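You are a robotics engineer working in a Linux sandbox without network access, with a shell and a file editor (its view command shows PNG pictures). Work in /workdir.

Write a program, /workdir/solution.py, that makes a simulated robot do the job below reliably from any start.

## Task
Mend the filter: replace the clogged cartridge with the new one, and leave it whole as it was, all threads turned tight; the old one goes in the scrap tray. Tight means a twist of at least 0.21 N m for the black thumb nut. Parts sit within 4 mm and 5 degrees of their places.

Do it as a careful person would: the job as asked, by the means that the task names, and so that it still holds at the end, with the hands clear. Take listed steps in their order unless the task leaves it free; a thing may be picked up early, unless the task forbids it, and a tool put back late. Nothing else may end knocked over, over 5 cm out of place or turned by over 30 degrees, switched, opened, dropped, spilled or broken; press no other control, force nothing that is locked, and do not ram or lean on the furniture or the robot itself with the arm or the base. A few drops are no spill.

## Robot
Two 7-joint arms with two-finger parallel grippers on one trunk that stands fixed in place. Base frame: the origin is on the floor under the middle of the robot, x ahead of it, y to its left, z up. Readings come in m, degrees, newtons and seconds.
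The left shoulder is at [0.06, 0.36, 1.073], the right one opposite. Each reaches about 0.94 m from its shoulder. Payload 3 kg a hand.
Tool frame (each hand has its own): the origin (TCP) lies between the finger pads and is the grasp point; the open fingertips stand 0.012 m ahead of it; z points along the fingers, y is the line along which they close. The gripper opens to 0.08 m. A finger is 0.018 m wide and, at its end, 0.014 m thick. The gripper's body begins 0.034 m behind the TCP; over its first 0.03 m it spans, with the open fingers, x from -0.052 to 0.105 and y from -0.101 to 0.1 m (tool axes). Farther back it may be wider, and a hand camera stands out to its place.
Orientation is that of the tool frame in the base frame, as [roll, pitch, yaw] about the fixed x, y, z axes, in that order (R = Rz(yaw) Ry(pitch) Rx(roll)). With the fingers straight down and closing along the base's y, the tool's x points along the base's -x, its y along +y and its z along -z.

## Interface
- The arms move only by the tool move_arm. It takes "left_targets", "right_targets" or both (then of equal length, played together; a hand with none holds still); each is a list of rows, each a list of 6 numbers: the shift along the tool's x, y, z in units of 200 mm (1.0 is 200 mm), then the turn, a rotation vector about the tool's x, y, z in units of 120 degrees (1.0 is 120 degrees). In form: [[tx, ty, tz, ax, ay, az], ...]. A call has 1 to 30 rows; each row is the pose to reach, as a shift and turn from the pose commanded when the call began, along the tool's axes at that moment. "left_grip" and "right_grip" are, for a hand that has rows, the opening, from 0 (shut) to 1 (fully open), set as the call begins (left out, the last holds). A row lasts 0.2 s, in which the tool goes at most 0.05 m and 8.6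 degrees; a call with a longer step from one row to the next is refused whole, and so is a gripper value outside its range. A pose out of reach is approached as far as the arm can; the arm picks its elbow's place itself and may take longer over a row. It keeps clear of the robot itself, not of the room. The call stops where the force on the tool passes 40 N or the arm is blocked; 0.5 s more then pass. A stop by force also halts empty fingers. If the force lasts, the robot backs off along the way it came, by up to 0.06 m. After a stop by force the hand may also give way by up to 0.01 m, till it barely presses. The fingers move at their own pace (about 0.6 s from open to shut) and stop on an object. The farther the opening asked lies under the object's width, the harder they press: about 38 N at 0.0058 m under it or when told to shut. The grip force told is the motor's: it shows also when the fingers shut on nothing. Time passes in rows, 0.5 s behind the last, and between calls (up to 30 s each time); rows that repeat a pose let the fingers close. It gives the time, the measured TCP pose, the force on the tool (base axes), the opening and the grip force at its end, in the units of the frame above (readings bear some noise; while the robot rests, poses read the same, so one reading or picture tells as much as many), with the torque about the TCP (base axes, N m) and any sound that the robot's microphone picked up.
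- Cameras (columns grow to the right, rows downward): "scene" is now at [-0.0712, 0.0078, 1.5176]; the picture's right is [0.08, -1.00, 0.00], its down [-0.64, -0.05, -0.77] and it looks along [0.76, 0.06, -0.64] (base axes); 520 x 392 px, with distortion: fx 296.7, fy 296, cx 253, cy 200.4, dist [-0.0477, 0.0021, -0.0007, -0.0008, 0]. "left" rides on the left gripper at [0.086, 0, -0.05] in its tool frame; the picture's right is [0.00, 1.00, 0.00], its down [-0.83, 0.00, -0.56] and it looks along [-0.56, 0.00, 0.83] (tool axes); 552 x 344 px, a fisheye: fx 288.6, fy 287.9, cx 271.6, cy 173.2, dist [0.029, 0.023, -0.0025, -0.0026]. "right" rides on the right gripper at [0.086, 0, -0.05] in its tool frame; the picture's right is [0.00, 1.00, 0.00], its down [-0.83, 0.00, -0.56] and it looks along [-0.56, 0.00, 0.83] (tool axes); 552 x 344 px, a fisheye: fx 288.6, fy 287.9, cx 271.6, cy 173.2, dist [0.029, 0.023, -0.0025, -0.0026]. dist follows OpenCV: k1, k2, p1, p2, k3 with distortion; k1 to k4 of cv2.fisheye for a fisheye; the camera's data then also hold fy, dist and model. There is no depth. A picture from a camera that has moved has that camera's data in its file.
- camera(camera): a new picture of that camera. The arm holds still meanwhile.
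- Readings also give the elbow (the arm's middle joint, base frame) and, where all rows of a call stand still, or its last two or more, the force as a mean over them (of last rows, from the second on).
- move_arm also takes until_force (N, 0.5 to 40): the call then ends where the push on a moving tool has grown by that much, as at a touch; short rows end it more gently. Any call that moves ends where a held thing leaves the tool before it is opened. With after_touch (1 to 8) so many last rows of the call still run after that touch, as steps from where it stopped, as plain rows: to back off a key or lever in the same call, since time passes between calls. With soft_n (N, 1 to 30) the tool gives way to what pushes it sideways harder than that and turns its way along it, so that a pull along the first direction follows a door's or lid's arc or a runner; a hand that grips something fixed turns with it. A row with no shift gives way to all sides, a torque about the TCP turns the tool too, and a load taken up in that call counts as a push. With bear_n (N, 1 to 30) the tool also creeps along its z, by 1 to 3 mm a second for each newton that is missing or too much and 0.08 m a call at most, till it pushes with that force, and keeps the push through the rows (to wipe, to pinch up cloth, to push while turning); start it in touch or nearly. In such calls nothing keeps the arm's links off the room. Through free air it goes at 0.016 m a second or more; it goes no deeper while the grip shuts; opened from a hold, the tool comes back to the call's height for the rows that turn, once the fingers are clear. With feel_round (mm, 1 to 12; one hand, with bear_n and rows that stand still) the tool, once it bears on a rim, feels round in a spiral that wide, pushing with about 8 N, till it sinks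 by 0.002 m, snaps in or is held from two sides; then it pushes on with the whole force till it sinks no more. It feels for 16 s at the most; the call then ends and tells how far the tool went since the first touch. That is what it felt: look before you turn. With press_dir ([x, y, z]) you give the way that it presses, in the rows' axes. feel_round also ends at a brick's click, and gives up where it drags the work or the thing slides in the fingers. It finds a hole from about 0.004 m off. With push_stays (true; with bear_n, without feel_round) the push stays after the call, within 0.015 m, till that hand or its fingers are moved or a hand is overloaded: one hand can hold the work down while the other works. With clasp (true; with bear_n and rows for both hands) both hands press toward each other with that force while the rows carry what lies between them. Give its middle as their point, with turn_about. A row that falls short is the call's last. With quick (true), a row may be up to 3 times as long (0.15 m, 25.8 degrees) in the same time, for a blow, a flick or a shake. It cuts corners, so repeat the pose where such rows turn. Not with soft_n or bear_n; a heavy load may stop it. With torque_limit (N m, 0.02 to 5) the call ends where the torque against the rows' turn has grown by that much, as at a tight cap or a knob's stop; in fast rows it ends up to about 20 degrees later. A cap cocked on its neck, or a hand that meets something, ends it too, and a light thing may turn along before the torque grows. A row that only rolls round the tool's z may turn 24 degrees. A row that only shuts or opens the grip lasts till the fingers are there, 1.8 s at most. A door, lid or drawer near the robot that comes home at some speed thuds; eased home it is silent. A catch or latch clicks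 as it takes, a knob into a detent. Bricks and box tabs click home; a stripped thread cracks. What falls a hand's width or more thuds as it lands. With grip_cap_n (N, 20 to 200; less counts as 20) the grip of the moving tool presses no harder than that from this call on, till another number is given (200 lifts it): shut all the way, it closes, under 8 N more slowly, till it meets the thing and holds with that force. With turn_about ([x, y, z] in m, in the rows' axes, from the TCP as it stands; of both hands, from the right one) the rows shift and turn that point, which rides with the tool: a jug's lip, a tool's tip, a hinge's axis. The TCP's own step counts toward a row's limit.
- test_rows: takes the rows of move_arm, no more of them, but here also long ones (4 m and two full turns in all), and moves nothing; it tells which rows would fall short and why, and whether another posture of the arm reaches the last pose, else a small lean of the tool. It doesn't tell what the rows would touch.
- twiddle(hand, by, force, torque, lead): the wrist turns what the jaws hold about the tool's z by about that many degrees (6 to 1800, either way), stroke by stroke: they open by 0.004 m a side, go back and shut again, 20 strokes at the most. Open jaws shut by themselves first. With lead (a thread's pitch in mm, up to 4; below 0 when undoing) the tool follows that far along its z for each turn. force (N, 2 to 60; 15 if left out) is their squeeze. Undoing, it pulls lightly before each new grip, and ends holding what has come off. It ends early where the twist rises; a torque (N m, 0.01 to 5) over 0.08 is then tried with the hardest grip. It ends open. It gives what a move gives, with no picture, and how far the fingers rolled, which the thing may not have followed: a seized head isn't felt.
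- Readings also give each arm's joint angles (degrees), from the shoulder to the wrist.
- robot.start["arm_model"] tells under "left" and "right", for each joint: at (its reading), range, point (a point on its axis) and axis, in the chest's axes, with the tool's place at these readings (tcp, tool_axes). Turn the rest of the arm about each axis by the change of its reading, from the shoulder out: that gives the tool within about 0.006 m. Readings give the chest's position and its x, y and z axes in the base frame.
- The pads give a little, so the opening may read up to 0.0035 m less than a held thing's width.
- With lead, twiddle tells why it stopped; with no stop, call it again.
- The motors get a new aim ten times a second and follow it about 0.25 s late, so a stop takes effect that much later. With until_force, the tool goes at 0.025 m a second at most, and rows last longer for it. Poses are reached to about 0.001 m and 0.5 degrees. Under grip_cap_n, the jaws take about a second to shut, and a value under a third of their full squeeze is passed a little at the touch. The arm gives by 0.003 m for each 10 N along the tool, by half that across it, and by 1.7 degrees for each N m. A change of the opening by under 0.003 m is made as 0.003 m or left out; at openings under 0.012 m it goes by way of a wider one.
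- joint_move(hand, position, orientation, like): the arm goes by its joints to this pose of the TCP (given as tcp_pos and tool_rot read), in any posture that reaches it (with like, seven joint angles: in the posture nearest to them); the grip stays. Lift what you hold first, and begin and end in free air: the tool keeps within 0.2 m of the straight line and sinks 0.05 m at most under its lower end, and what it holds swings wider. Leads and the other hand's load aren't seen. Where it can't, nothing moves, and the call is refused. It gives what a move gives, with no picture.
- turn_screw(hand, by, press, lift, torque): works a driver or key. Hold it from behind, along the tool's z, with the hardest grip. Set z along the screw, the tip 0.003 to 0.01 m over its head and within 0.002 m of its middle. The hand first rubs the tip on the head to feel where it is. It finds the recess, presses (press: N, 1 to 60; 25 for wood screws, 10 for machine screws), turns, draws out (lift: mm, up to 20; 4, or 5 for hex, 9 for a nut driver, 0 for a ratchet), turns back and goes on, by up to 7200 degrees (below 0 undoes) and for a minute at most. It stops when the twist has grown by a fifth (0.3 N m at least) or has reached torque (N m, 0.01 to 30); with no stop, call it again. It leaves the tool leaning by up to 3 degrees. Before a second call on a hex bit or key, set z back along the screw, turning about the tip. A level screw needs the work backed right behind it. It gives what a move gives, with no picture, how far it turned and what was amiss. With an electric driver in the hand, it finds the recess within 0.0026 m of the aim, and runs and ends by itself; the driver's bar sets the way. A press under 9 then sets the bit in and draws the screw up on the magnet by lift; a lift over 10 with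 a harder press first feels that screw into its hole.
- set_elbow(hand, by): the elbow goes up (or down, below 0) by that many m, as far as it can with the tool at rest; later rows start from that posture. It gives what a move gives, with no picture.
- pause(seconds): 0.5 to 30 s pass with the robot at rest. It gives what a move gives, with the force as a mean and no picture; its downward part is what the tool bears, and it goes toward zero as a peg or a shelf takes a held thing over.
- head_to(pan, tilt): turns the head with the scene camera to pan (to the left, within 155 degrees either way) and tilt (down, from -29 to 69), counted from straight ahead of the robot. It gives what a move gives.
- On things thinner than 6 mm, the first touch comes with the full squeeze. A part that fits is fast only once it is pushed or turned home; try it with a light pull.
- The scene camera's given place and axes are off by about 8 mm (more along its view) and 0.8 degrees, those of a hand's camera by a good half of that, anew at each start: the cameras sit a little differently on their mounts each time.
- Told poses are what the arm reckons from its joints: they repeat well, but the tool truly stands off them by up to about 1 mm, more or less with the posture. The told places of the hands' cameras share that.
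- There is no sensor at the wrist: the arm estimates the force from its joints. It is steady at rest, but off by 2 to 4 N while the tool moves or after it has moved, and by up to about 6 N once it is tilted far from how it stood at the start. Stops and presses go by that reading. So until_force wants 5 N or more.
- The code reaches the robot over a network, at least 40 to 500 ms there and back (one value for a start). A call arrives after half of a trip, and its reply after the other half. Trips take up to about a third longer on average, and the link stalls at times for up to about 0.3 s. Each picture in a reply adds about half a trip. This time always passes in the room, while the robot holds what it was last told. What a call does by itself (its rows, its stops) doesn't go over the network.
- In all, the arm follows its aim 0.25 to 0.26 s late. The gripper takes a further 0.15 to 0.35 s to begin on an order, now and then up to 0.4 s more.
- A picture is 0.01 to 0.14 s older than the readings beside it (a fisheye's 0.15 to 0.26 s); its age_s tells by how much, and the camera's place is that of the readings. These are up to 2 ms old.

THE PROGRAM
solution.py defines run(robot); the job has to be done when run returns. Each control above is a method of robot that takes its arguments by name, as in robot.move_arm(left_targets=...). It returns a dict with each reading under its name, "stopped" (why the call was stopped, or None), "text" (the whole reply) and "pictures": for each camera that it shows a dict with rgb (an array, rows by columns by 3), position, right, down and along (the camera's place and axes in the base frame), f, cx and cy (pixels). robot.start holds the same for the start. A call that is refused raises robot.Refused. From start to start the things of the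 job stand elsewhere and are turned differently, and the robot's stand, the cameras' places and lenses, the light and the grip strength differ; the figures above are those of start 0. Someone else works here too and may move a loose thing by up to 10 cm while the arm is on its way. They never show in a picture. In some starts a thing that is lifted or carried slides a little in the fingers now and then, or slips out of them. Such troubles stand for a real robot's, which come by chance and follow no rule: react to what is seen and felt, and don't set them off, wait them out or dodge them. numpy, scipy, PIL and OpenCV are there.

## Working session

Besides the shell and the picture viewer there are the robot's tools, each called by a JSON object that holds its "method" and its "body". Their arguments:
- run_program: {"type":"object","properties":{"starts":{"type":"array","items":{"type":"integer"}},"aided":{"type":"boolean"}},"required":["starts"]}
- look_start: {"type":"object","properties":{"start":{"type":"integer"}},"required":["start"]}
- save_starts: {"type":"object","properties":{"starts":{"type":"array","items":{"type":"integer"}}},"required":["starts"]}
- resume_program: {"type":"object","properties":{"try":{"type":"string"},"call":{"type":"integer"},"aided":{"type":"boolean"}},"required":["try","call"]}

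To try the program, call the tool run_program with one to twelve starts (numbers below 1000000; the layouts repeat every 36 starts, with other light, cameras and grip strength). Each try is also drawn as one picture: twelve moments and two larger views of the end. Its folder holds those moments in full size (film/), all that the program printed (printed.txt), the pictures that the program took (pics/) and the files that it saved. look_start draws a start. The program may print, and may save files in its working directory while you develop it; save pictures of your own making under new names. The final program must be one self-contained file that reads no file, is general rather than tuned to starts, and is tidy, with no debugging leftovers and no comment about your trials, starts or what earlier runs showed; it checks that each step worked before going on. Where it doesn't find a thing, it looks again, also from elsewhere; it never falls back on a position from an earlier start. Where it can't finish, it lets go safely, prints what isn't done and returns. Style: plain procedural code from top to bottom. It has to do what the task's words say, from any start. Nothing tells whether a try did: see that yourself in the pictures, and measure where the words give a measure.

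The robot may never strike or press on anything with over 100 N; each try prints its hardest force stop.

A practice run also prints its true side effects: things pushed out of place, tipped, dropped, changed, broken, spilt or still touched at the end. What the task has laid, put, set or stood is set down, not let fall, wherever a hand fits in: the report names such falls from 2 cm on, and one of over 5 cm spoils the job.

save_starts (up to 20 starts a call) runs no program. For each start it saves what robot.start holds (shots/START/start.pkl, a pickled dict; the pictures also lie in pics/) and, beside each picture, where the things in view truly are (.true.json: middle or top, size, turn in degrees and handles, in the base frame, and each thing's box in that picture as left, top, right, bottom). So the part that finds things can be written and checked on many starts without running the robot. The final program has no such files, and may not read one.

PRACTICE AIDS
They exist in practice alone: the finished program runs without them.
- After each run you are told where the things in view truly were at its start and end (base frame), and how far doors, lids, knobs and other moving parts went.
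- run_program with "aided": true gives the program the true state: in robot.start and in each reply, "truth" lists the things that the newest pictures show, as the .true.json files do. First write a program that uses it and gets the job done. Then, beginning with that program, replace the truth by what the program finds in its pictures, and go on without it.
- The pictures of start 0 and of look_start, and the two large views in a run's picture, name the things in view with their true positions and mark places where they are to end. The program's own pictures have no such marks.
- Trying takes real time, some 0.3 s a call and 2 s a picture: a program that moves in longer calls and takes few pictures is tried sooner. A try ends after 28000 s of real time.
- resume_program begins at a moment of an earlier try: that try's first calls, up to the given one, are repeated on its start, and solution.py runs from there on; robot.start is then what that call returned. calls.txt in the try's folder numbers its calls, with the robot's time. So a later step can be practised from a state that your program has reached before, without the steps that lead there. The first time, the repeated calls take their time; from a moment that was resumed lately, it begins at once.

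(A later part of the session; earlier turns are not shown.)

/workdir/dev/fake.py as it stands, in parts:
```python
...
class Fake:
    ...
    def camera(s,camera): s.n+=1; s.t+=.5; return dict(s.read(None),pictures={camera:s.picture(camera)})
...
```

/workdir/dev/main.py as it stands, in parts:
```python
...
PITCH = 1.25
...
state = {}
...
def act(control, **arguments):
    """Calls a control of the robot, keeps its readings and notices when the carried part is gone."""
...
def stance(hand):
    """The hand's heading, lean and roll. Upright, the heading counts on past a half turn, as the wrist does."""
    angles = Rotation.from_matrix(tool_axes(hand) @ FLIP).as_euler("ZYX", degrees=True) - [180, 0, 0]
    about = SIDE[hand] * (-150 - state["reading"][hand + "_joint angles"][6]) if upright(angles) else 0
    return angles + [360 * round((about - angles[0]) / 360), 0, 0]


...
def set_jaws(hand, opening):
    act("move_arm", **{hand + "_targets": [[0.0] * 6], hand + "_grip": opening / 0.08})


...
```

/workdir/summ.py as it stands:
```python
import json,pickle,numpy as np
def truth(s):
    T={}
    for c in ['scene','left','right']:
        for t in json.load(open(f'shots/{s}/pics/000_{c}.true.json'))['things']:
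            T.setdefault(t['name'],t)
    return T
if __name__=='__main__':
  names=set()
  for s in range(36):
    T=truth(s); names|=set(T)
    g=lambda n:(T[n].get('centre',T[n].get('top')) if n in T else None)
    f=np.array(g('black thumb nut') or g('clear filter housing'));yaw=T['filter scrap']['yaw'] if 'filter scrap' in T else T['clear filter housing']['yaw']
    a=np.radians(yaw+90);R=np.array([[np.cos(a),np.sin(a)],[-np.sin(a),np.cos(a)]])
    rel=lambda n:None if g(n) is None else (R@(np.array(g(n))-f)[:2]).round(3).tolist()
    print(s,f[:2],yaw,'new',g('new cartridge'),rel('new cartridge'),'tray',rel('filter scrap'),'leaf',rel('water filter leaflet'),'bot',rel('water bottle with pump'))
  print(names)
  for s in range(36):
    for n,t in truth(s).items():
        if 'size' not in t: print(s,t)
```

```bash
cd /workdir && ls runs | head -100 | tr '\n' ' '; ls; cat dev/logger.py; cat lg.py; cat mk.sh; cat ed.py
```

```text
003_start2 004_start1 005_start1 006_start1 007_start2 007_start7 007_start9 008_start0 008_start10 008_start11 008_start12 008_start14 008_start16 008_start17 008_start3 008_start4 008_start5 008_start6 008_start8 009_start0 009_start1 009_start13 009_start5 010_start0 010_start13 010_start19 010_start21 010_start24 010_start26 010_start28 010_start35 011_start24 012_start36 012_start40 012_start49 012_start54 012_start55 012_start57 012_start62 012_start64 f0_start0 f0_start1 f0_start10 f0_start11 f0_start12 f0_start13 f0_start14 f0_start15 f0_start16 f0_start17 f0_start18 f0_start19 f0_start2 f0_start20 f0_start21 f0_start22 f0_start23 f0_start24 f0_start25 f0_start26 f0_start27 f0_start28 f0_start29 f0_start3 f0_start30 f0_start31 f0_start32 f0_start33 f0_start34 f0_start35 f0_start4 f0_start5 f0_start6 f0_start7 f0_start8 f0_start9 f1_start0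 f1_start1 f1_start10 f1_start11 f1_start12 f1_start13 f1_start14 f1_start15 f1_start16 f1_start17 f1_start18 f1_start19 f1_start2 f1_start20 f1_start21 f1_start22 f1_start23 f1_start24 f1_start25 f1_start26 f1_start27 f1_start28 f1_start29 f1_start3 dev
ed.py
flt.sh
lg.py
m1.png
m2.png
mk.sh
mont.py
pic.py
pics
runs
shots
solution.py
start0
summ.py
t.py


# ================================================================ development logger (not part of the final program)
import time as _time, traceback as _tb
_run = run
_L = {"f": None, "depth": 0, "n": 0, "truth": {}}
_NAMES = {"base": "water filter base", "tray": "scrap tray", "housing": "clear filter housing", "thumb nut": "black thumb nut",
          "carbon block": "black carbon block", "sealing disc": "blue sealing disc"}


def _log(*a):
    _L["f"].write(" " * _L["depth"] + " ".join(str(x) for x in a) + "\n"); _L["f"].flush()


def _fmt(v):
        return "view" if "rgb" in v else "{..}"
    if isinstance(v, np.ndarray):
        return "[" + " ".join("%.4f" % x for x in v.ravel()[:6]) + "]"
    if isinstance(v, (tuple, list)):
        return "(" + ",".join(_fmt(x) for x in v[:4]) + ")"
    if isinstance(v, float):
        return "%.3f" % v
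    return getattr(v, "__name__", str(v))


def _true(name):
    for k, t in _L["truth"].items():
        if k == _NAMES.get(name, name) or k.endswith(name.split()[-1]) and name not in ("new cartridge", "clogged cartridge"):
            return np.array(t.get("centre", t.get("top")))


class _Robot:
    def __init__(self, robot):
        self._r, self.start, self.Refused = robot, robot.start, robot.Refused

    def __getattr__(self, name):
        def call(**k):
            _L["n"] += 1
            short = {a: (len(v) if a.endswith("targets") else _fmt(v)) for a, v in k.items()}
            try:
                r = getattr(self._r, name)(**k)
            except Exception as e:
                _log("#%d REFUSED" % _L["n"], name, short, e)
                raise
            if r.get("truth"):
                t = r["truth"]
                t = t["things"] if isinstance(t, dict) else t
                _L["truth"] = {x["name"]: x for x in t}
            hand = k.get("hand") or ("left" if "left_targets" in k else "right" if "right_targets" in k else None)
            if name == "camera":
                _log("#%d cam" % _L["n"], k["camera"], "t=%.0f" % r.get("time", 0))
            elif hand:
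                keep, state["reading"] = state["reading"], r
                a = stance(hand); state["reading"] = keep
                opts = " ".join("%s=%s" % (x, y) for x, y in short.items() if x != "hand").replace(hand + "_targets=", "rows=").replace(hand + "_", "")
                _log("#%d" % _L["n"], name.replace("move_arm", "mv"), hand[0].upper(), opts, "t=%.0f" % r["time"], _fmt(np.array(r[hand + "_tcp_pos"])),
                     "h%.1f l%.1f" % tuple(a[:2]), "gap%.1f" % (1000 * r[hand + "_finger_gap"]), "F", np.round(r[hand + "_contact_force"]).astype(int).tolist(),
                     "J", np.round(r[hand + "_joint angles"]).astype(int).tolist(), ("STOP:" + str(r["stopped"])[:110]) if r["stopped"] else "",
                     *[ln[:200] for ln in r["text"].split("\n") if any(w in ln.lower() for w in ("sound", "thud", "crack", "felt", "rolled", "short", "click"))])
            return r
        return call


def _wrap(name):
    f = globals()[name]

    def g(*a, **k):
        quiet = name in ("spot", "fit", "parking_place")
        if name == "fit" and _L.get("in_spot"):
            return f(*a, **k)
        if not quiet:
            _log(">", name, *[_fmt(x) for x in a])
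        _L["depth"] += 1
        _L["in_spot"] = name == "spot"
        t0 = _time.process_time()
        try:
            r = f(*a, **k)
        except Exception as e:
            _L["depth"] -= 1
            _log("!", name, repr(e))
            raise
        _L["in_spot"] = False
        _L["depth"] -= 1
        if quiet:
            top = r[0] if name == "fit" else r
            true = _true(a[1]) if name != "parking_place" else None
            err = "" if top is None or true is None else "err(%.1f %.1f)" % tuple(1000 * (top - true)[:2])
            _log("=", name, a[1], _fmt(top), "r%.2f" % (1000 * r[1]) if name == "fit" and top is not None else "", err)
        elif name in ("calibrate", "chart"):
            _log("<", name, {h: np.round(1000 * m, 1).tolist() for h, m in state["mount"].items() if m.any()}, _fmt(state["place"]["base"]),
                 state["facing"], "%.3f %.3f" % (state["front"], state["end"]))
        elif r is not None:
            _log("<", name, _fmt(r))
        return r
    g.__name__ = name
    globals()[name] = g


for _n in ("spot fit parking_place chart search calibrate survey take lift set_down park discard in_tray aim_at_rod thread_on recover carry "
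           "reach_nut unscrew tighten give_up regrip stand_up free_base").split():
    if _n in globals():
        _wrap(_n)


POST = False


def _post():
    hand = state["away"]
    move(hand, level(tcp(hand), 0.999))
    set_jaws(hand, 0)
    for sign, n in ((1, 7),):
        for k in range(n):
            act("move_arm", **{hand + "_targets": [[0, 0, 0, 0, 0, sign * 1.0 / 120]] * 3})
            act("pause", seconds=0.5)
            tq = state["reading"][hand + "_ft_torque"]
            state["robot"].camera(camera=hand)
            _log("POST", sign, k, tq, "h%.1f" % stance(hand)[0], [(n, t["yaw"]) for n, t in _L["truth"].items() if "nut" in n or "base" in n])
    let_go(hand, "thumb nut")


def run(robot):
    _L["f"] = open("log.txt", "w")
    try:
        _run(_Robot(robot))
        if POST and robot.start.get("truth") and "thumb nut" in state["stack"] and "new cartridge" in state["stack"]:
            _post()
    except Exception:
        _log(_tb.format_exc())
        print(_tb.format_exc()[-600:])
    _log("END t=%.0f" % state["reading"]["time"])
import sys,re
# usage: lg.py run [mode] [from] [to] ; mode s = steps only (with times), f = full
f=sys.argv[1]; mode=sys.argv[2] if len(sys.argv)>2 else 's'
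lo=int(sys.argv[3]) if len(sys.argv)>3 else 0; hi=int(sys.argv[4]) if len(sys.argv)>4 else 1e9
n=0;t=0
for l in open(f'runs/{f}/log.txt'):
    l=l.rstrip(); m=re.match(r' *#(\d+)',l)
    if m:
        n=int(m[1]); k=re.search(r' t=(\d+)',l)
        if k and ' cam ' not in l: t=int(k[1])
    if not lo<=n<=hi: continue
    l=re.sub(r'stopped in row (\d+) \(\w+ hand\): ',r'r\1 ',l).replace('the force on the tool changed by as much as was asked','force').replace('; the commanded pose is now the m','').replace('clogged cartridge','old').replace('new cartridge','new').replace('carbon ','').replace('sealing ','').replace('thumb ','').replace('until_force','uf').replace(', ',',')
    l=re.sub(r'; the comm.*','',l)
    if mode=='f':
        if ' cam ' in l: print(re.sub(r' t=\d+','',l),end=' '); continue
        print(l[:230])
    elif mode=='n':
        if ' cam ' in l: print(re.sub(r' t=\d+','',l),end=' '); continue
        print(re.sub(r' J \[.*?\]','',l)[:200])
    elif not m and not re.match(r' *(= |> rest|< |> lift)',l): print(l[:150],f'#{n} t{t}')
    elif mode=='v' and not m and re.match(r' *(= |< )',l): print(l[:150])
    elif m and ('STOP' in l and mode=='v' or 'REFUSED' in l): print(re.sub(r' J \[.*?\]','',l)[:200])
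#!/bin/bash
cd /workdir; cat dev/main.py dev/logger.py > solution.py; python3 -c "import ast;ast.parse(open('solution.py').read())" && python3 -m pyflakes dev/main.py 2>/dev/null; wc -l dev/main.py
import re
class Ed:
    def __init__(s,f='dev/main.py'): s.f=f; s.s=open(f).read()
    def rep(s,a,b,n=1):
        assert a in s.s,a
        s.s=s.s.replace(a,b) if n==0 else s.s.replace(a,b,n)
    def func(s,name,new):
        m=re.search(r'^def '+name+r'\(.*?(?=^\n\n(?:def |# ---)|\Z)',s.s,re.S|re.M); assert m,name
        s.s=s.s[:m.start()]+(new.strip('\n')+'\n' if new else '')+s.s[m.end()+(0 if new else 2):]
    def save(s): open(s.f,'w').write(s.s)
```

```bash
cd /workdir && cat dev/fake.py
```

```text
"""Offline stand-in for the robot: min-norm IK, ray-cast pictures, clearance metrics."""
import sys; sys.path.insert(0,'dev'); sys.path.insert(0,'.')
import pickle, numpy as np, cv2, os, traceback, time
from scipy.spatial.transform import Rotation as R
import kin
from summ import truth
Z=np.array([0,0,1.])
def dirn(a): return np.array([np.cos(np.radians(a)),np.sin(np.radians(a)),0])
class Refused(Exception): pass
P_={ # radius,height,seat,top colour,side colour,band
 'clogged cartridge':(.0205,.052,.024,(215,215,210),(130,95,45),.004),'new cartridge':(.0205,.052,.024,(220,220,215),(200,200,195),.052),
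 'carbon block':(.0205,.04,.076,(215,215,210),(25,25,25),.004),'sealing disc':(.0205,.012,.116,(30,80,180),(25,65,150),.012),
 'housing':(.0285,.11,.024,(25,70,170),(120,125,135),.004),'thumb nut':(.016,.018,.134,(28,28,28),(20,20,20),.018)}
RAYS={}
def rays(p):
    key=(p['model'],p['f'])
    if key not in RAYS:
        h,w=p['rgb'].shape[:2]; u,v=np.meshgrid((np.arange(w)-p['cx'])/p['f'],(np.arange(h)-p['cy'])/p['fy']); k=p['dist']
        rd=np.hypot(u,v)+1e-9; t=rd.copy()
        for i in range(12): t=rd/(1+k[0]*t**2+k[1]*t**4+k[2]*t**6+k[3]*t**8) if i else t*.9
        RAYS[key]=np.stack([u/rd*np.sin(t),v/rd*np.sin(t),np.cos(t)],-1).reshape(-1,3).astype(np.float32)
    return RAYS[key]
def box(x0,x1,y0,y1,z0,z1,n=(3,9,3)): return np.mgrid[x0:x1:n[0]*1j,y0:y1:n[1]*1j,z0:z1:n[2]*1j].reshape(3,-1).T
HANDP=np.vstack([box(-.03,.03,-.1,.1,-.1,-.037),box(-.052,-.032,-.03,.03,-.091,-.046,(2,3,2)),box(.032,.108,-.02,.02,-.089,-.055,(5,3,2))])
class Fake:
    Refused=Refused
    def __init__(s,layout,seed=0,trouble=0):
        s.rng=np.random.default_rng(seed*100+layout); s.trouble=trouble; s.layout=layout
        st=pickle.load(open(f'shots/{layout}/start.pkl','rb')); T=truth(layout); s.st=st
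        s.F=np.array(T['clear filter housing']['centre'])*[1,1,0]; a=T['filter scrap']['yaw']+90; s.X,s.Y=dirn(a),dirn(a+90)
        s.base=s.F.copy(); s.tray=np.array(T['filter scrap']['top'])*[1,1,0]
        s.stack=['clogged cartridge','carbon block','sealing disc','housing','thumb nut']
        s.top={n:s.F+Z*(.85+P_[n][2]+P_[n][1]) for n in s.stack}; s.top['new cartridge']=np.array(T['new cartridge']['centre'])+.026*Z
        s.leaf=(s.rng.uniform(.095,.125),s.rng.uniform(-.04,.02)) if layout not in (18,13) else (.117,.015)
        s.q={h:np.array(st[h+'_joint angles']) for h in ('left','right')}; s.gap={h:.08 for h in s.q}; s.cmd={h:kin.fk(h,s.q[h])[:2] for h in s.q}
        s.held=None; s.t=0; s.n=0; s.low={}; s.notes=[]; s.screwed=True; s.tight=False; s.slip=None; s.events=0
        s.mount={h:(s.rng.normal(0,.0025,3),s.rng.normal(0,.004,3)) for h in s.q}
        s.start=dict(s.read(None),arm_model=st['arm_model'],pictures={'scene':st['pictures']['scene'],**{h:s.picture(h) for h in s.q}})
    def rel(s,p): return np.stack([(p-s.F)@s.X,(p-s.F)@s.Y,p[...,2]],-1)
    def read(s,stopped):
        r={'stopped':stopped,'text':'','time':s.t,'chest position':s.st['chest position']}
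        for h in s.q:
            x,M,P,A=kin.fk(h,s.q[h]); r.update({h+'_tcp_pos':x.round(4).tolist(),h+'_tool_rot':R.from_matrix(M).as_euler('xyz',degrees=True).round(1).tolist(),
               h+'_contact_force':[0,0,0],h+'_ft_torque':[0,0,0],h+'_finger_gap':s.gap[h],h+'_joint angles':s.q[h].round(1).tolist(),h+'_elbow':P[3].tolist()})
        return r
    # ---- pictures
    def picture(s,h):
        x,M,_,_=kin.fk(h,s.q[h]); p=dict(s.st['pictures'][h]); ax=M@np.array([[0,1,0],[-.829,0,-.559],[-.559,0,.829]]).T; pos=x+M@[.086,0,-.05]
        p.update(position=pos,right=ax[:,0],down=ax[:,1],along=ax[:,2])
        eye=(pos+ax@s.mount[h][0]).astype(np.float32); D=rays(p)@(ax@R.from_rotvec(s.mount[h][1]).as_matrix()).T.astype(np.float32)
        depth=np.full(len(D),9,np.float32); col=np.tile(np.float32([150,120,75]),(len(D),1))
        def put(i,t,c):
            k=(t>0)&(t<depth[i]); depth[i[k]]=t[k]; col[i[k]]=c
        allI=np.arange(len(D))
        def plane(p0,n,inside,c):
            with np.errstate(all='ignore'):
                t=((p0-eye)@n/(D@n.astype(np.float32))).astype(np.float32); k=inside(s.rel(eye+D*t[:,None])); put(allI[k],t[k],c)
        def cyl(top,r,hh,ct,cs,band=0,bore=0):
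            c=top-hh/2*Z-eye; d=np.linalg.norm(c); rr=np.hypot(r,hh/2)
            i=allI[D@(c/d).astype(np.float32)>np.sqrt(1-(rr/d)**2)] if d>rr else allI
            d=D[i]; o=eye-top
            with np.errstate(all='ignore'):
                t=-o[2]/d[:,2]; q=np.hypot(o[0]+t*d[:,0],o[1]+t*d[:,1]); k=(q<r)&(q>=bore); put(i[k],t[k],ct); k=q<bore; put(i[k],t[k],(50,50,50))
                a=d[:,0]**2+d[:,1]**2; b=o[0]*d[:,0]+o[1]*d[:,1]; t=(-b-np.sqrt(b*b-a*(o[0]**2+o[1]**2-r*r)))/a; z=o[2]+t*d[:,2]
                k=(z<0)&(z>=-band); put(i[k],t[k],np.array(ct)*.9); k=(z<-band)&(z>-hh); put(i[k],t[k],cs)
        plane(s.F+.85*Z,Z,lambda r:(r[:,0]>-.155)&(r[:,0]<.3)&(r[:,1]<.305),(135,48,33))
        plane(s.F+.31*s.X,s.X,lambda r:r[:,2]>0,(170,168,165))
        n=s.X*.866-Z*.5; plane(s.F+s.leaf[0]*s.X+.85*Z,n,lambda r:(r[:,2]>.85)&(r[:,2]<1.115)&(abs(r[:,1]-s.leaf[1])<.21),(190,186,175))
        tr=s.rel(s.tray)
        for z in (.854,.859,.864,.868,.872,.876): plane(s.F+z*Z,Z,lambda r:(abs(r[:,0]-tr[0])<.045)&(abs(r[:,1]-tr[1])<.055)&((z<.86)|(abs(r[:,0]-tr[0])>.04)|(abs(r[:,1]-tr[1])>.05)),(190,100,20))
        cyl(s.F+.12*s.X-.47*s.Y+1.17*Z,.135,.32,(50,120,160),(45,75,110)); cyl(s.base+.8675*Z,.0654,.0175,(185,185,188),(140,60,45)); cyl(s.base+.999*Z,.003,.13,(150,150,150),(120,120,120))
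        for nme,t in s.top.items():
            r,hh,_,ct,cs,band=P_[nme]; cyl(t,r,hh,ct,cs,band,.004)
        for sg in (-1,1):
            for z in (.004,-.01,-.024): cyl(x+M@[0,sg*(s.gap[h]/2+.009-min(z,0)*.4),z]+.008*Z,.009,.016,(35,35,35),(30,30,30))
        im=cv2.GaussianBlur(col.reshape(*p['rgb'].shape),(0,0),.9)+s.rng.normal(0,2,p['rgb'].shape).astype(np.float32)
        p['rgb']=im.clip(0,255).astype(np.uint8); s.lastpic=p['rgb']; return p
    def camera(s,camera): s.n+=1; s.t+=.5; return dict(s.read(None),pictures={camera:s.picture(camera)})
    # ---- clearances
    def body(s,h):
        x,M,P,A=kin.fk(h,s.q[h]); up=A[5]*(1 if h=='right' else -1); fa=A[4]*np.sign(A[4]@(P[4]-P[3])); z=M[:,2]
        sp=[(P[0]+(P[3]-P[0])*t,.065) for t in (.5,.75,1)]+[(P[3]+A[3]*t,.06) for t in (-.06,.06)]+[(P[4]-fa*t,.06) for t in (.2,.25,.3)]
        sp+=[(P[4]-fa*t+up*.075,.045) for t in (0,.05,.1,.15)]+[(P[4]+up*t,.055) for t in (-.01,.03,.07)]+[(x-z*t,.047) for t in (.13,.17,.21,.245)]
        fg=np.array([[a,sg*(s.gap[h]/2+y),zz] for sg in (-1,1) for a in (-.009,.009) for y,zz in ((0.001,.012),(.014,.012),(.02,-.012),(.03,-.034))])
        pts=x+np.vstack([HANDP,fg])@M.T
        return np.vstack([[p for p,r in sp],pts]),np.r_[[r for p,r in sp],np.zeros(len(pts))],len(sp),x
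    def mark(s,key,v):
        if v<s.low.get(key,(9,))[0]: s.low[key]=(v,s.n)
    def check(s,h):
        p,rad,na,x=s.body(h); hn=s.held[1] if s.held and s.held[0]==h else None
        if hn:
            ring=s.top[hn]+P_[hn][0]*np.array([dirn(a) for a in range(0,360,45)]); p=np.vstack([p,ring,ring-P_[hn][1]*Z]); rad=np.r_[rad,np.zeros(16)]
        r=s.rel(p); nb=len(p)-(16 if hn else 0)
        def boxd(lo,hi,q=r):
            d=np.maximum(np.array(lo)-q,q-np.array(hi)); return np.linalg.norm(np.maximum(d,0),axis=1)+np.minimum(d.max(1),0)
        def cyld(c,rr,z0,z1):
            d=np.stack([np.linalg.norm((p-c)[:,:2],axis=1)-rr,np.maximum(z0-p[:,2],p[:,2]-z1)],1); return np.linalg.norm(np.maximum(d,0),axis=1)+np.minimum(d.max(1),0)
        B=s.F+.12*s.X-.47*s.Y; lq=np.stack([(r[:,0]-s.leaf[0])*.866-(r[:,2]-.85)*.5,r[:,1]-s.leaf[1],(r[:,0]-s.leaf[0])*.5+(r[:,2]-.85)*.866],1)
        D={'bottle':np.minimum.reduce([cyld(B,.135,.85,1.18),cyld(B,.085,.85,1.23),cyld(B,.04,.85,1.39),boxd((-.092,-.485,1.27),(.1,-.455,1.335))]),
           'leaf':boxd((0,-.21,0),(.004,.21,.306),lq),'wall':.31-r[:,0],'chair':boxd((.12,.33,0),(.26,.8,.95)),'table':boxd((-.155,-2,0),(.3,.305,.85))[:nb],
           'base':np.minimum(cyld(s.base,.0654,.85,.868),boxd((.044,-.01,.85),(.07,.085,.932),s.rel(p-s.base+s.F)))[:nb],'rod':cyld(s.base,.003,.85,.999)[:nb]}
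        tr=s.rel(s.tray); D['tray']=boxd((tr[0]-.045,tr[1]-.055,.85),(tr[0]+.045,tr[1]+.055,.876))[:nb-16 if np.linalg.norm((x-s.tray)[:2])<.02 else nb if hn=='clogged cartridge' else None]
        for n,t in s.top.items():
            near=np.linalg.norm((t-x)[:2])<.012
            if n!=hn and not near: D['part']=np.minimum(D.get('part',9),cyld(t,P_[n][0],t[2]-P_[n][1],t[2]))
        for k,d in D.items():
            d=d-rad[:len(d)]; s.mark(k,d[na:].min()); s.mark(k+'A',d[:na].min())
        o='left' if h=='right' else 'right'; po,ro,_,_=s.body(o); s.mark('arms',(np.linalg.norm(p[:,None]-po[None],axis=2)-rad[:,None]-ro[None]).min())
        s.mark('trunk',(np.minimum(boxd((-.2,-.25,0),(.1,.25,1.2),p),np.linalg.norm(p-[-.1,0,1.5],axis=1)-.13)-rad)[2:].min())
        m=np.minimum(s.q[h]-kin.LIM[:,0],kin.LIM[:,1]-s.q[h]); s.mark('lim%d'%(m.argmin()+1),m.min()/1000); s.mark('J6',s.q[h][5]/1000)
    def support(s,n,top):
        d=np.linalg.norm((top-s.base)[:2])
        if d<.003:
            if n=='thumb nut': return .992
            return .85+P_[n][2] if n=='housing' else max([.874]+[s.top[k][2] for k in s.stack if k!=n])
        if d<P_[n][0]+.003 and top[2]-P_[n][1]>.99: return .999
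        if d<.0654+P_[n][0]: return .8675
        return .854 if np.linalg.norm((top-s.tray)[:2])<.05 else .85
    def drop(s,why):
        n=s.held[1]; s.held=None; z=s.support(n,s.top[n]); fall=s.top[n][2]-P_[n][1]-z
        if fall>.006: s.notes.append(f'{why} {n} fell {fall*1000:.0f} #{s.n}')
        if z==.999: s.notes.append(f'{n} left on the rod tip')
        s.top[n][2]=z+P_[n][1]
        if np.linalg.norm((s.top[n]-s.base)[:2])<.003:
            s.top[n][:2]=s.base[:2]
            if n not in s.stack: s.stack.append(n)
    def grip(s,h,g):
        x,M,_,_=kin.fk(h,s.q[h])
        if s.held and s.held[0]==h:
            if g*.08>s.gap[h]: s.drop('released'); s.gap[h]=g*.08
            return
        for n,t in sorted(s.top.items(),key=lambda k:-P_[k[0]][0]):
            if np.linalg.norm((t-x)[:2])<.012 and t[2]-P_[n][1]-.002<x[2]<t[2]+.01 and g*.08<2*P_[n][0]:
                s.gap[h]=2*P_[n][0]-.001; off=(t-x)@M; off[1]=0 if n not in s.stack else off[1]; s.held=(h,n,off); s.z0=t[2]
                s.slip=s.rng.uniform(.005,.03) if s.rng.random()<.1*s.trouble else None
                return
        s.gap[h]=g*.08
    def disturb(s,h):
        x=kin.fk(h,s.q[h])[0]
        for n in [k for k in s.top if k not in s.stack and k!='clogged cartridge']:
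            if not s.held and .08<np.linalg.norm(s.top[n]-x)<.2 and s.events<2 and s.rng.random()<.008*s.trouble:
                for _ in range(30):
                    t=s.top[n]+s.rng.uniform(.04,.1)*dirn(s.rng.uniform(0,360)); r=s.rel(t); rr=P_[n][0]
                    if r[0]>-.155+rr+.01 and r[0]<s.leaf[0]-rr-.02 and r[1]<.28 and np.hypot(r[0]-.12,r[1]+.47)>.165+rr and np.linalg.norm((t-s.base)[:2])>.085+rr and np.linalg.norm((t-s.tray)[:2])>.08+rr \
                       and all(np.linalg.norm((t-u)[:2])>rr+P_[k][0]+.02 for k,u in s.top.items() if k!=n):
                        s.top[n]=t; s.events+=1; s.notes.append(f'moved {n} to {r[:2].round(3)} #{s.n}'); break
    def move_arm(s,left_targets=None,right_targets=None,left_grip=None,right_grip=None,until_force=None,feel_round=None,**k):
        h='left' if left_targets else 'right'; rows=np.array(left_targets or right_targets,float); g=left_grip if h=='left' else right_grip; s.n+=1
        if len(rows)>30: raise Refused('too many rows')
        full=np.vstack([np.zeros(6),rows]); Rs=R.from_rotvec(full[:,3:]*120,degrees=True)
        if np.linalg.norm(np.diff(full[:,:3],axis=0),axis=1).max()>.25 or np.degrees((Rs[:-1].inv()*Rs[1:]).magnitude()).max()>8.6: raise Refused('step too long')
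        if g is not None: s.grip(h,g)
        p0,M0=s.cmd[h]; stopped=None
        if feel_round and s.held and np.linalg.norm((s.top[s.held[1]]-s.base)[:2])<.006: rows[:,:3]=((s.base-s.top[s.held[1]])*[1,1,0])@M0/.2
        for row in rows:
            p,M=p0+M0@row[:3]*.2,M0@R.from_rotvec(row[3:]*120,degrees=True).as_matrix(); s.t+=max(.2,np.linalg.norm(p-s.cmd[h][0])/.025 if until_force else 0)
            if s.held and s.held[0]==h:
                n=s.held[1]; t=p+M@s.held[2]; pen=s.support(n,t)-(t[2]-P_[n][1])
                if pen>.0005 and p[2]<s.cmd[h][0][2]-1e-5:
                    p=p+(pen-.0005)*Z; stopped='force'
                    if not until_force and pen>.004: s.notes.append(f'rammed {n} #{s.n}')
            mid=((p+s.cmd[h][0])/2,s.cmd[h][1]@R.from_rotvec(R.from_matrix(s.cmd[h][1].T@M).as_rotvec()/2).as_matrix())
            s.q[h]=kin.step(h,kin.step(h,s.q[h],*mid,it=1),p,M,it=3); s.cmd[h]=(p,M); x,Mx,_,_=kin.fk(h,s.q[h])
            if s.held and s.held[0]==h:
                n=s.held[1]; s.top[n]=x+Mx@s.held[2]
                if n in s.stack and s.top[n][2]-P_[n][1]>.999: s.stack.remove(n)
                if n in s.stack and np.linalg.norm((s.top[n]-s.base)[:2])>.004: s.notes.append(f'dragged the filter #{s.n}')
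                if s.slip and s.top[n][2]>s.z0+s.slip: s.drop('slipped'); s.gap[h]=0.; stopped='the held thing left the tool'; s.notes.append(f'slip {n} #{s.n}')
            s.check(h); s.disturb(h)
            if stopped: break
        e=kin.err(h,s.q[h],*s.cmd[h])[0]
        if np.linalg.norm(e[:3])>.002 or np.linalg.norm(e[3:])>.02: s.notes.append(f'short {h} {np.linalg.norm(e[:3])*1000:.0f} #{s.n}'); s.cmd[h]=kin.fk(h,s.q[h])[:2]
        s.t+=.7; return s.read(stopped)
    def pause(s,seconds): s.n+=1; s.t+=seconds; return s.read(None)
    def joint_move(s,hand,position,orientation,like):
        s.n+=1; M=R.from_euler('xyz',orientation,degrees=True).as_matrix(); q0=s.q[hand]; q1=kin.nearest(hand,like,np.array(position),M)
        if np.linalg.norm(kin.err(hand,q1,np.array(position),M)[0])>.003: raise Refused('no posture')
        for t in np.linspace(0,1,2+int(abs(q1-q0).max()/4)):
            s.q[hand]=q0+t*(q1-q0)
            if s.held and s.held[0]==hand: x,Mx,_,_=kin.fk(hand,s.q[hand]); s.top[s.held[1]]=x+Mx@s.held[2]
            s.check(hand)
        s.mark('reset',-abs(q1-q0).max()/1000 if abs(q1-q0).max()<70 or abs(q0[4])>40 and abs(q1[4])>40 else 0); s.cmd[hand]=kin.fk(hand,q1)[:2]; s.t+=3; return s.read(None)
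    def twiddle(s,hand,by,force,torque,lead):
        s.n+=1; s.t+=abs(by)/13; n='thumb nut'; x,M,_,_=kin.fk(hand,s.q[hand]); stopped=None; dz=-np.clip(by,-720,720)/360*abs(lead)/1000
        if np.linalg.norm((s.top[n]-x)[:2])>.003 or abs(s.top[n][2]-x[2])>.008 or M[2,2]>-.998: s.notes.append(f'twiddle off the nut #{s.n}')
        else:
            if by<0 and s.top[n][2]+dz>1.0095: stopped='it has come off its thread and is still held'; dz=1.013-s.top[n][2]
            if by>0 and s.top[n][2]+dz<1.002: stopped='the twist at the wrist rose to the torque asked for'; dz=1.002-s.top[n][2]
            s.top[n]=s.top[n]+dz*Z; s.tight=by>0 and bool(stopped)
        for k in np.linspace(0,1,9):
            s.q[hand]=kin.step(hand,s.q[hand],x+dz*Z,M@R.from_euler('z',45*np.sin(2*np.pi*k),degrees=True).as_matrix()); s.check(hand)
        s.cmd[hand]=(x+dz*Z,M); s.gap[hand]=.048
        if by<0 and stopped: s.grip(hand,0)
        return s.read(stopped)
    def verdict(s):
        ok=s.stack==['new cartridge','carbon block','sealing disc','housing','thumb nut'] and s.tight and np.linalg.norm((s.top['clogged cartridge']-s.tray)[:2])<.03 and not s.held
        lim={'J6':.005,'reset':-.05,'arms':.04,'trunk':.03}
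        low=' '.join(f'{k}={v*1000:.0f}#{n}' for k,(v,n) in sorted(s.low.items(),key=lambda k:k[1]) if v<lim.get(k,.02 if k.endswith('A') else .003 if k in('rod','tray') else .001 if k=='table' else .009))
        return f"{'ok ' if ok else 'BAD'} t={s.t:.0f} n={s.n} {low} | {'; '.join(s.notes[:7])}"
def one(a):
    layout,seed,trouble=a; os.environ['OMP_NUM_THREADS']='1'; cv2.setNumThreads(1)
    import io,contextlib
    G={'__name__':'sol'}; d=f'runs/f{seed}_start{layout}'; os.makedirs(d,exist_ok=True)
    exec(compile(open('dev/main.py').read()+open('dev/logger.py').read().replace('"log.txt"',repr(d+'/log.txt')),'sol','exec'),G)
    f=Fake(layout,seed,trouble); out=io.StringIO(); t0=time.time()
    with contextlib.redirect_stdout(out): G['run'](f)
    cv2.imwrite(d+'/last.png',f.lastpic[...,::-1])
    L=open(d+'/log.txt').read(); f.notes.insert(0,'takes %d searches %d'%(L.count('> take'),L.count('> search')))
    return f"{layout:2d} {f.verdict()} {out.getvalue().replace('The filter is mended.','').strip()[-400:]}".replace('\n',' ')+f' ({time.time()-t0:.0f}s)'
if __name__=='__main__':
    from multiprocessing import Pool
    seed,trouble=int(sys.argv[1]),float(sys.argv[2]); L=[int(a) for a in sys.argv[3:]] or range(36)
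    with Pool(2) as p:
        for r in p.imap(one,[(l,seed,trouble) for l in L]): print(r,flush=True)
```

```bash
cd /workdir && python3 lg.py 012_start62 n 270 330 | cut -c1-260; echo; grep -h twiddle runs/012_start64/log.txt | cut -c1-420; ls runs/012_start62; tail -5 runs/012_start62/calls.txt
```

```text
  #270 joint_move R position=(0.480,-0.440,1.110) orientation=(180.000,0.000,180.000) like=(-8,-23,-2,136) t=641 [0.4802 -0.4397 1.1103] h-180.1 l0.1 gap54.2 F [0,-2,-1]
  #271 mv R rows=1 grip=0.675 t=642 [0.4804 -0.4400 1.1102] h-179.9 l0.1 gap54.2 F [0,-2,-1]
  #272 mv R rows=16 t=646 [0.7157 -0.0493 1.0462] h-200.2 l0.1 gap54.2 F [-1,-1,0]
  #274 cam right   = spot base [0.7143 -0.0487 0.8675]  err(-1.7 1.3)
  #275 mv R rows=17 t=651 [0.7156 -0.0488 1.0446] h-110.0 l0.2 gap54.2 F [0,1,0]
  #276 mv R rows=17 t=655 [0.7161 -0.0497 1.0437] h-20.3 l0.0 gap54.2 F [0,0,1]
  #278 cam right   = spot base [0.7156 -0.0500 0.8675]  err(-0.4 0.0)
  #279 mv R rows=14 t=660 [0.7143 -0.0491 1.0439] h-90.0 l-0.3 gap54.2 F [-1,2,0]
  #280 mv R rows=2 uf=12 t=662 [0.7150 -0.0497 1.0070] h-90.3 l0.1 gap54.2 F [0,1,2]
  #282 cam right   = fit base [0.7148 -0.0501 0.8675] r65.53 err(-1.2 -0.1)
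 #283 twiddle R by=720 force=20 torque=0.400 lead=1.250 t=717 [0.7153 -0.0490 1.0033] h-90.7 l1.0 gap47.7 F [0,-1,-1]  fingers rolled: 720.0
 #284 twiddle R by=720 force=20 torque=0.400 lead=1.250 t=772 [0.7153 -0.0493 0.9998] h-91.8 l0.8 gap47.7 F [-1,1,0]  fingers rolled: 720.0
 #285 twiddle R by=720 force=20 torque=0.400 lead=1.250 t=827 [0.7151 -0.0499 0.9978] h-93.0 l0.9 gap47.7 F [1,1,0]  fingers rolled: 720.0
 #286 twiddle R by=720 force=20 torque=0.400 lead=1.250 t=877 [0.7147 -0.0488 0.9978] h21.9 l0.8 gap71.3 F [0,0,-1] STOP:the twist at the wrist rose to the torque asked for fingers rolled: 298.0
 #287 twiddle R by=60 force=20 torque=0.400 lead=1.250 t=886 [0.7149 -0.0486 0.9977] h-38.1 l1.6 gap48.0 F [0,1,-1]  fingers rolled: 60.0
 #288 twiddle R by=720 force=20 torque=0.400 lead=1.250 t=926 [0.7149 -0.0499 0.9977] h-80.4 l1.1 gap48.4 F [0,0,0] STOP:the twist at the wrist rose to the torque asked for fingers rolled: 224.0
 #289 twiddle R by=60 force=20 torque=0.400 lead=1.250 t=940 [0.7148 -0.0495 0.9979] h-100.4 l1.2 gap48.7 F [2,1,-1] STOP:the twist at the wrist rose to the torque asked for fingers rolled: 21.0
 #290 mv R rows=1 grip=0.675 t=941 [0.7147 -0.0495 0.9979] h-100.4 l1.2 gap53.6 F [2,0,-1]
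 #291 mv R rows=3 t=942 [0.7144 -0.0486 1.0429] h-100.3 l1.2 gap53.6 F [0,-1,-1]
< tighten True
#292 mv R rows=16 t=946 [0.4787 -0.4400 1.1096] h-180.1 l-0.1 gap53.6 F [0,1,0]
END t=946

 #53 twiddle L by=-900 force=25 torque=0.700 lead=-1.250 t=163 [0.7160 0.0501 1.0019] h260.6 l0.1 gap48.5 F [2, 0, -2] J [30, 36, -6, 78, 4, 66, 104]  fingers rolled: -890.0
 #54 twiddle L by=-900 force=25 torque=0.700 lead=-1.250 t=227 [0.7159 0.0500 1.0038] h261.0 l0.1 gap48.3 F [2, 0, -2] J [31, 36, -8, 76, 5, 68, 104]  fingers rolled: -720.0
 #55 twiddle L by=-900 force=25 torque=0.700 lead=-1.250 t=291 [0.7159 0.0502 1.0115] h260.7 l0.5 gap31.5 F [0, 0, -3] J [31, 35, -8, 77, 6, 67, 103] STOP:it has come off its thread and is still held fingers rolled: -720.0
 #297 twiddle L by=720 force=20 torque=0.400 lead=1.250 t=718 [0.7161 0.0498 1.0054] h89.8 l-0.2 gap47.7 F [1, 1, -4] J [11, 38, 20, 76, -12, 69, -59]  fingers rolled: 720.0
 #298 twiddle L by=720 force=20 torque=0.400 lead=1.250 t=773 [0.7160 0.0504 1.0033] h89.6 l-0.4 gap47.7 F [2, 1, -3] J [13, 37, 17, 76, -10, 69, -60]  fingers rolled: 720.0
 #299 twiddle L by=720 force=20 torque=0.400 lead=1.250 t=828 [0.7160 0.0496 1.0007] h89.2 l-0.6 gap47.7 F [1, 0, -3] J [13, 38, 17, 75, -10, 69, -61]  fingers rolled: 720.0
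 #300 twiddle L by=720 force=20 torque=0.400 lead=1.250 t=842 [0.7159 0.0497 1.0005] h62.6 l-1.2 gap47.7 F [2, 0, -3] J [10, 38, 21, 76, -12, 69, -86] STOP:the twist at the wrist rose to the torque asked for fingers rolled: 11.0
 #301 twiddle L by=60 force=20 torque=0.400 lead=1.250 t=860 [0.7147 0.0500 1.0004] h2.6 l-1.2 gap47.9 F [2, 0, -4] J [3, 40, 31, 76, -19, 70, -143]  fingers rolled: 60.0
 #302 twiddle L by=720 force=20 torque=0.400 lead=1.250 t=928 [0.7138 0.0498 1.0033] h110.2 l-0.6 gap48.1 F [2, 1, -3] J [15, 36, 14, 77, -8, 68, -41] STOP:the twist at the wrist rose to the torque asked for fingers rolled: 673.0
 #303 twiddle L by=60 force=20 torque=0.400 lead=1.250 t=936 [0.7137 0.0495 1.0035] h50.1 l-1.0 gap47.9 F [1, 2, -2] J [8, 38, 23, 77, -14, 69, -98]  fingers rolled: 60.0
 #304 twiddle L by=720 force=20 torque=0.400 lead=1.250 t=967 [0.7154 0.0489 1.0048] h-9.7 l-0.6 gap47.3 F [1, 0, -3] J [2, 40, 33, 76, -21, 71, -154] STOP:the twist at the wrist rose to the torque asked for fingers rolled: 240.0
 #305 twiddle L by=60 force=20 torque=0.400 lead=1.250 t=997 [0.7133 0.0492 1.0051] h2.5 l-0.8 gap47.0 F [1, 0, -3] J [4, 39, 30, 76, -19, 70, -142] STOP:the twist at the wrist rose to the torque asked for fingers rolled: 41.0
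 #323 twiddle L by=-900 force=25 torque=0.700 lead=-1.250 t=1100 [0.7130 0.0491 1.0027] h259.4 l-0.5 gap48.5 F [0, 1, -4] J [30, 36, -6, 77, 3, 68, 103]  fingers rolled: -890.0
 #324 twiddle L by=-900 force=25 torque=0.700 lead=-1.250 t=1165 [0.7129 0.0494 1.0057] h259.4 l0.6 gap47.7 F [0, -1, -4] J [31, 35, -7, 78, 5, 67, 102]  fingers rolled: -720.0
 #325 twiddle L by=-900 force=25 torque=0.700 lead=-1.250 t=1226 [0.7132 0.0498 1.0132] h259.5 l0.7 gap30.7 F [2, 1, -4] J [31, 34, -8, 78, 5, 67, 102] STOP:it has come off its thread and is still held fingers rolled: -720.0
 #464 twiddle L by=720 force=20 torque=0.400 lead=1.250 t=1532 [0.7130 0.0499 1.0044] h89.3 l-0.1 gap48.3 F [2, 1, -4] J [10, 36, 20, 78, -13, 67, -59]  fingers rolled: 720.0
 #465 twiddle L by=720 force=20 torque=0.400 lead=1.250 t=1585 [0.7128 0.0492 1.0023] h89.3 l0.2 gap48.1 F [2, 0, -4] J [13, 36, 18, 79, -12, 66, -59]  fingers rolled: 720.0
 #466 twiddle L by=720 force=20 torque=0.400 lead=1.250 t=1640 [0.7128 0.0490 1.0005] h89.2 l-0.0 gap47.7 F [1, 1, -3] J [13, 36, 17, 79, -11, 66, -60]  fingers rolled: 720.0
 #467 twiddle L by=720 force=20 torque=0.400 lead=1.250 t=1654 [0.7129 0.0495 1.0003] h69.4 l0.2 gap47.7 F [0, 0, -4] J [11, 37, 20, 78, -13, 67, -78] STOP:the twist at the wrist rose to the torque asked for fingers rolled: 11.0
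 #468 twiddle L by=60 force=20 torque=0.400 lead=1.250 t=1666 [0.7129 0.0496 1.0002] h64.1 l0.2 gap47.0 F [-1, 0, -4] J [10, 37, 21, 78, -14, 68, -83] STOP:the twist at the wrist rose to the torque asked for fingers rolled: 1.0
calls.txt
film
film.png
log.txt
pics
printed.txt
solution.py
288 926.0 s twiddle
289 940.1 s twiddle
290 941.2 s move_arm
291 942.4 s move_arm
292 946.4 s move_arm
```

```bash
cd /workdir && cat > dev/exp_tight.py <<'EOF'


def run(robot):
    state.clear()
    state.update(robot=robot, reading=robot.start, held=None)
    hand = "right" if robot.start["right_tcp_pos"][2] < 1.03 else "left"

    def yaw():
        r = robot.camera(camera=hand)
        t = r.get("truth") or []
        t = t["things"] if isinstance(t, dict) else t
        return [(x["name"][-6:], x.get("yaw"), np.round(x.get("centre", x.get("top")), 4).tolist()) for x in t if "nut" in x["name"] or "base" in x["name"]]

    def show(tag):
        r = state["reading"]
        print(tag, "t%.0f" % r["time"], r[hand + "_tcp_pos"], "h%.1f" % stance(hand)[0], "gap%.1f" % (1000 * r[hand + "_finger_gap"]), "T", r[hand + "_ft_torque"], "F", r[hand + "_contact_force"], r[hand + "_gripper_force"], str(r["stopped"])[:60])

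    for k in range(5):
        stopped = act("twiddle", hand=hand, by=720, force=20, torque=0.2, lead=PITCH)
        show("twiddle")
        print({k: v for k, v in state["reading"].items() if "roll" in k})
        if stopped:
            print(list(state["reading"].keys()))
            print(yaw())
            break
    for rep in range(2):
        act("pause", seconds=1)
        show("slack")
        set_jaws(hand, 0)
        act("pause", seconds=0.5)
        show("shut")
        for k in range(6):
            act("move_arm", **{hand + "_targets": [[0, 0, 0, 0, 0, 5 / 120]] * 4})
            show("step%d" % k)
            print("    ", yaw())
            if abs(state["reading"][hand + "_ft_torque"][2]) > 0.55:
                break
        set_jaws(hand, 0.045)
        act("pause", seconds=1)
        show("open")
        print(yaw())
        act("move_arm", **{hand + "_targets": [[0, 0, 0, 0, 0, -10 * j / 120] for j in (1, 2, 3)]})
EOF
cat dev/main.py dev/exp_tight.py > solution.py
```

```text
(no output)
```

{"method": "resume_program", "body": {"try": "012_start62", "call": 282, "aided": true}}

```text
start 62: the program ran to its end; ended at 871 s after 33 calls; force stops 0; side effects: none; picture: runs/013_start62/film.png
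truly, at the start (base frame, m): new cartridge middle [0.753, -0.19, 0.876], turned 119.0 degrees; black carbon block middle [0.716, -0.05, 0.946], turned -90.0 degrees; blue sealing disc middle [0.716, -0.05, 0.972], turned -90.0 degrees; clear filter housing middle [0.716, -0.05, 0.929], turned -90.0 degrees; black thumb nut middle [0.716, -0.05, 0.993], turned -90.0 degrees; clogged cartridge middle [0.716, -0.05, 0.9], turned -90.0 degrees; filter scrap top [0.751, 0.165, 0.854], turned -90.0 degrees; scrap tray middle [0.751, 0.165, 0.863], turned -90.0 degrees; water bottle with pump middle [0.798, -0.52, 1.09], turned -90.0 degrees
truly, at the end (base frame, m): new cartridge middle [0.716, -0.05, 0.9], turned 124.0 degrees; black carbon block middle [0.717, -0.051, 0.946], turned -89.0 degrees; blue sealing disc middle [0.716, -0.05, 0.972], turned -89.0 degrees; clear filter housing middle [0.717, -0.05, 0.929], turned -89.0 degrees; black thumb nut middle [0.716, -0.05, 0.993], turned 153.0 degrees; clogged cartridge middle [0.749, 0.165, 0.88], turned -68.0 degrees; filter scrap top [0.751, 0.165, 0.854], turned -90.0 degrees; water filter base middle [0.716, -0.05, 0.925], turned -90.0 degrees; water filter leaflet middle [0.924, -0.051, 0.983], turned -91.0 degrees; scrap tray middle [0.751, 0.165, 0.863], turned -90.0 degrees; top beach drawer middle [0.729, 0.0, 0.704], slid to 0.0 (shut 0.0, open 0.29)
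truly, parts that move: top beach drawer slides from 0 (shut) to 290 (open) mm: 0 at the start, 0 to 0 on the way, 0 at the end; top table linen drawer slides from 0 (shut) to 290 (open) mm: 0 at the start, 0 to 0 on the way, 0 at the end; second beach drawer slides from 0 (shut) to 290 (open) mm: 0 at the start, 0 to 0 on the way, 0 at the end
lbow', 'right_tcp_pos', 'right_tool_rot', 'right_contact_force', 'right_mean force', 'right_ft_torque', 'right_finger_gap', 'right_gripper_force', 'right_joint angles', 'right_elbow', 'chest position', 'chest axes', 'head pan, tilt', 'fingers rolled', 'strokes', 'truth', 'pictures']
[('mb nut', -179.0, [0.716, -0.05, 0.993]), ('r base', -90.0, [0.716, -0.05, 0.925])]
slack t842 [0.7153, -0.049, 0.9982] h-102.8 gap47.7 T [-0.01, 0.03, -0.07] F [0.4, 0.9, -0.8] 0.0 None
shut t845 [0.7152, -0.049, 0.9982] h-102.8 gap30.4 T [0.05, 0.31, -0.28] F [4.0, 2.6, -1.3] 33.2 None
step0 t847 [0.7152, -0.049, 0.9982] h-107.5 gap30.4 T [0.02, -0.19, 0.16] F [1.6, 0.3, 1.0] 33.6 None
     [('mb nut', 176.0, [0.716, -0.05, 0.993]), ('r base', -90.0, [0.716, -0.05, 0.925])]
step1 t848 [0.7152, -0.0491, 0.9981] h-112.5 gap30.4 T [0.08, 0.53, 0.33] F [0.3, -0.1, 1.8] 33.2 None
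     [('mb nut', 172.0, [0.716, -0.05, 0.993]), ('r base', -90.0, [0.716, -0.05, 0.925])]
step2 t850 [0.7152, -0.0491, 0.9981] h-117.3 gap30.4 T [0.36, 0.2, 0.15] F [0.0, -1.2, 1.3] 33.6 None
     [('mb nut', 167.0, [0.716, -0.05, 0.993]), ('r base', -90.0, [0.716, -0.05, 0.925])]
step3 t852 [0.7152, -0.0492, 0.998] h-122.2 gap30.4 T [0.18, 0.19, 0.37] F [-0.6, 0.6, 1.7] 34.5 None
     [('mb nut', 163.0, [0.716, -0.05, 0.993]), ('r base', -90.0, [0.716, -0.05, 0.925])]
step4 t853 [0.7152, -0.0492, 0.998] h-126.9 gap30.4 T [-0.15, -0.43, 0.25] F [1.5, 1.9, 0.0] 33.6 None
     [('mb nut', 159.0, [0.716, -0.05, 0.993]), ('r base', -90.0, [0.716, -0.05, 0.925])]
step5 t855 [0.7152, -0.0492, 0.9979] h-131.9 gap30.7 T [0.7, 0.28, 0.68] F [2.3, -1.0, -0.1] 34.2 None
     [('mb nut', 155.0, [0.716, -0.05, 0.993]), ('r base', -90.0, [0.716, -0.05, 0.925])]
open t858 [0.7152, -0.0492, 0.9979] h-132.6 gap44.6 T [0.36, -0.13, 0.17] F [0.5, -1.4, -0.3] 0.0 None
[('mb nut', 155.0, [0.716, -0.05, 0.993]), ('r base', -90.0, [0.716, -0.05, 0.925])]
slack t862 [0.7153, -0.0489, 0.998] h-102.8 gap44.6 T [-0.03, -0.08, 0.19] F [0.4, 0.9, -0.5] 0.0 None
shut t864 [0.7154, -0.0489, 0.998] h-102.5 gap30.7 T [0.27, 0.59, 0.4] F [1.6, -0.2, 0.7] 34.1 None
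step0 t866 [0.7155, -0.0487, 0.998] h-106.7 gap30.7 T [0.01, -0.13, 0.74] F [0.3, 2.0, 0.7] 34.0 None
     [('mb nut', 153.0, [0.716, -0.05, 0.993]), ('r base', -90.0, [0.716, -0.05, 0.925])]
open t869 [0.7154, -0.0487, 0.9979] h-107.8 gap45.0 T [0.09, -0.02, 0.13] F [0.4, 1.0, -0.2] 0.0 None
[('mb nut', 153.0, [0.716, -0.05, 0.993]), ('r base', -90.0, [0.716, -0.05, 0.925])]
```

```bash
cd /workdir && head -12 runs/013_start62/printed.txt | cut -c1-900; cat runs/011_start24/printed.txt | cut -c1-260 | head -70
```

```text
twiddle t717 [0.7154, -0.0498, 1.0034] h-90.9 gap47.7 T [-0.03, -0.24, 0.12] F [-0.6, 0.8, -0.8] 0.1 None
{'fingers rolled': 720.0}
twiddle t772 [0.7152, -0.0495, 1.0009] h-91.1 gap47.7 T [-0.01, -0.45, 0.1] F [-1.8, 1.6, 0.0] 0.1 None
{'fingers rolled': 720.0}
twiddle t827 [0.7157, -0.049, 0.9984] h-92.1 gap47.7 T [0.17, -0.05, -0.02] F [0.1, -0.7, -0.7] 0.1 None
{'fingers rolled': 720.0}
twiddle t840 [0.7153, -0.049, 0.9982] h-102.8 gap47.7 T [-0.03, 0.02, -0.08] F [0.4, 1.0, -0.7] 0.0 the twist at the wrist rose to the torque asked for
{'fingers rolled': 2.0}
['stopped', 'text', 'time', 'left_tcp_pos', 'left_tool_rot', 'left_contact_force', 'left_mean force', 'left_ft_torque', 'left_finger_gap', 'left_gripper_force', 'left_joint angles', 'left_elbow', 'right_tcp_pos', 'right_tool_rot', 'right_contact_force', 'right_mean force', 'right_ft_torque', 'right_finger_gap', 'right_gripper_force', 'right_joint angles', 'right_elbow', 'chest position', 'chest axes', 'head pan, tilt', 'fingers rolled', 'strokes', 'truth', 'pictures']
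[('mb nut', -179.0, [0.716, -0.05, 0.993]), ('r base', -90.0, [0.716, -0.05, 0.925])]
slack t842 [0.7153, -0.049, 0.9982] h-102.8 gap47.7 T [-0.01, 0.03, -0.07] F [0.4, 0.9, -0.8] 0.0 None
shut t845 [0.7152, -0.049, 0.9982] h-102.8 gap30.4 T [0.05, 0.31, -0.28] F [4.0, 2.6, -1.3] 33.2 None
```

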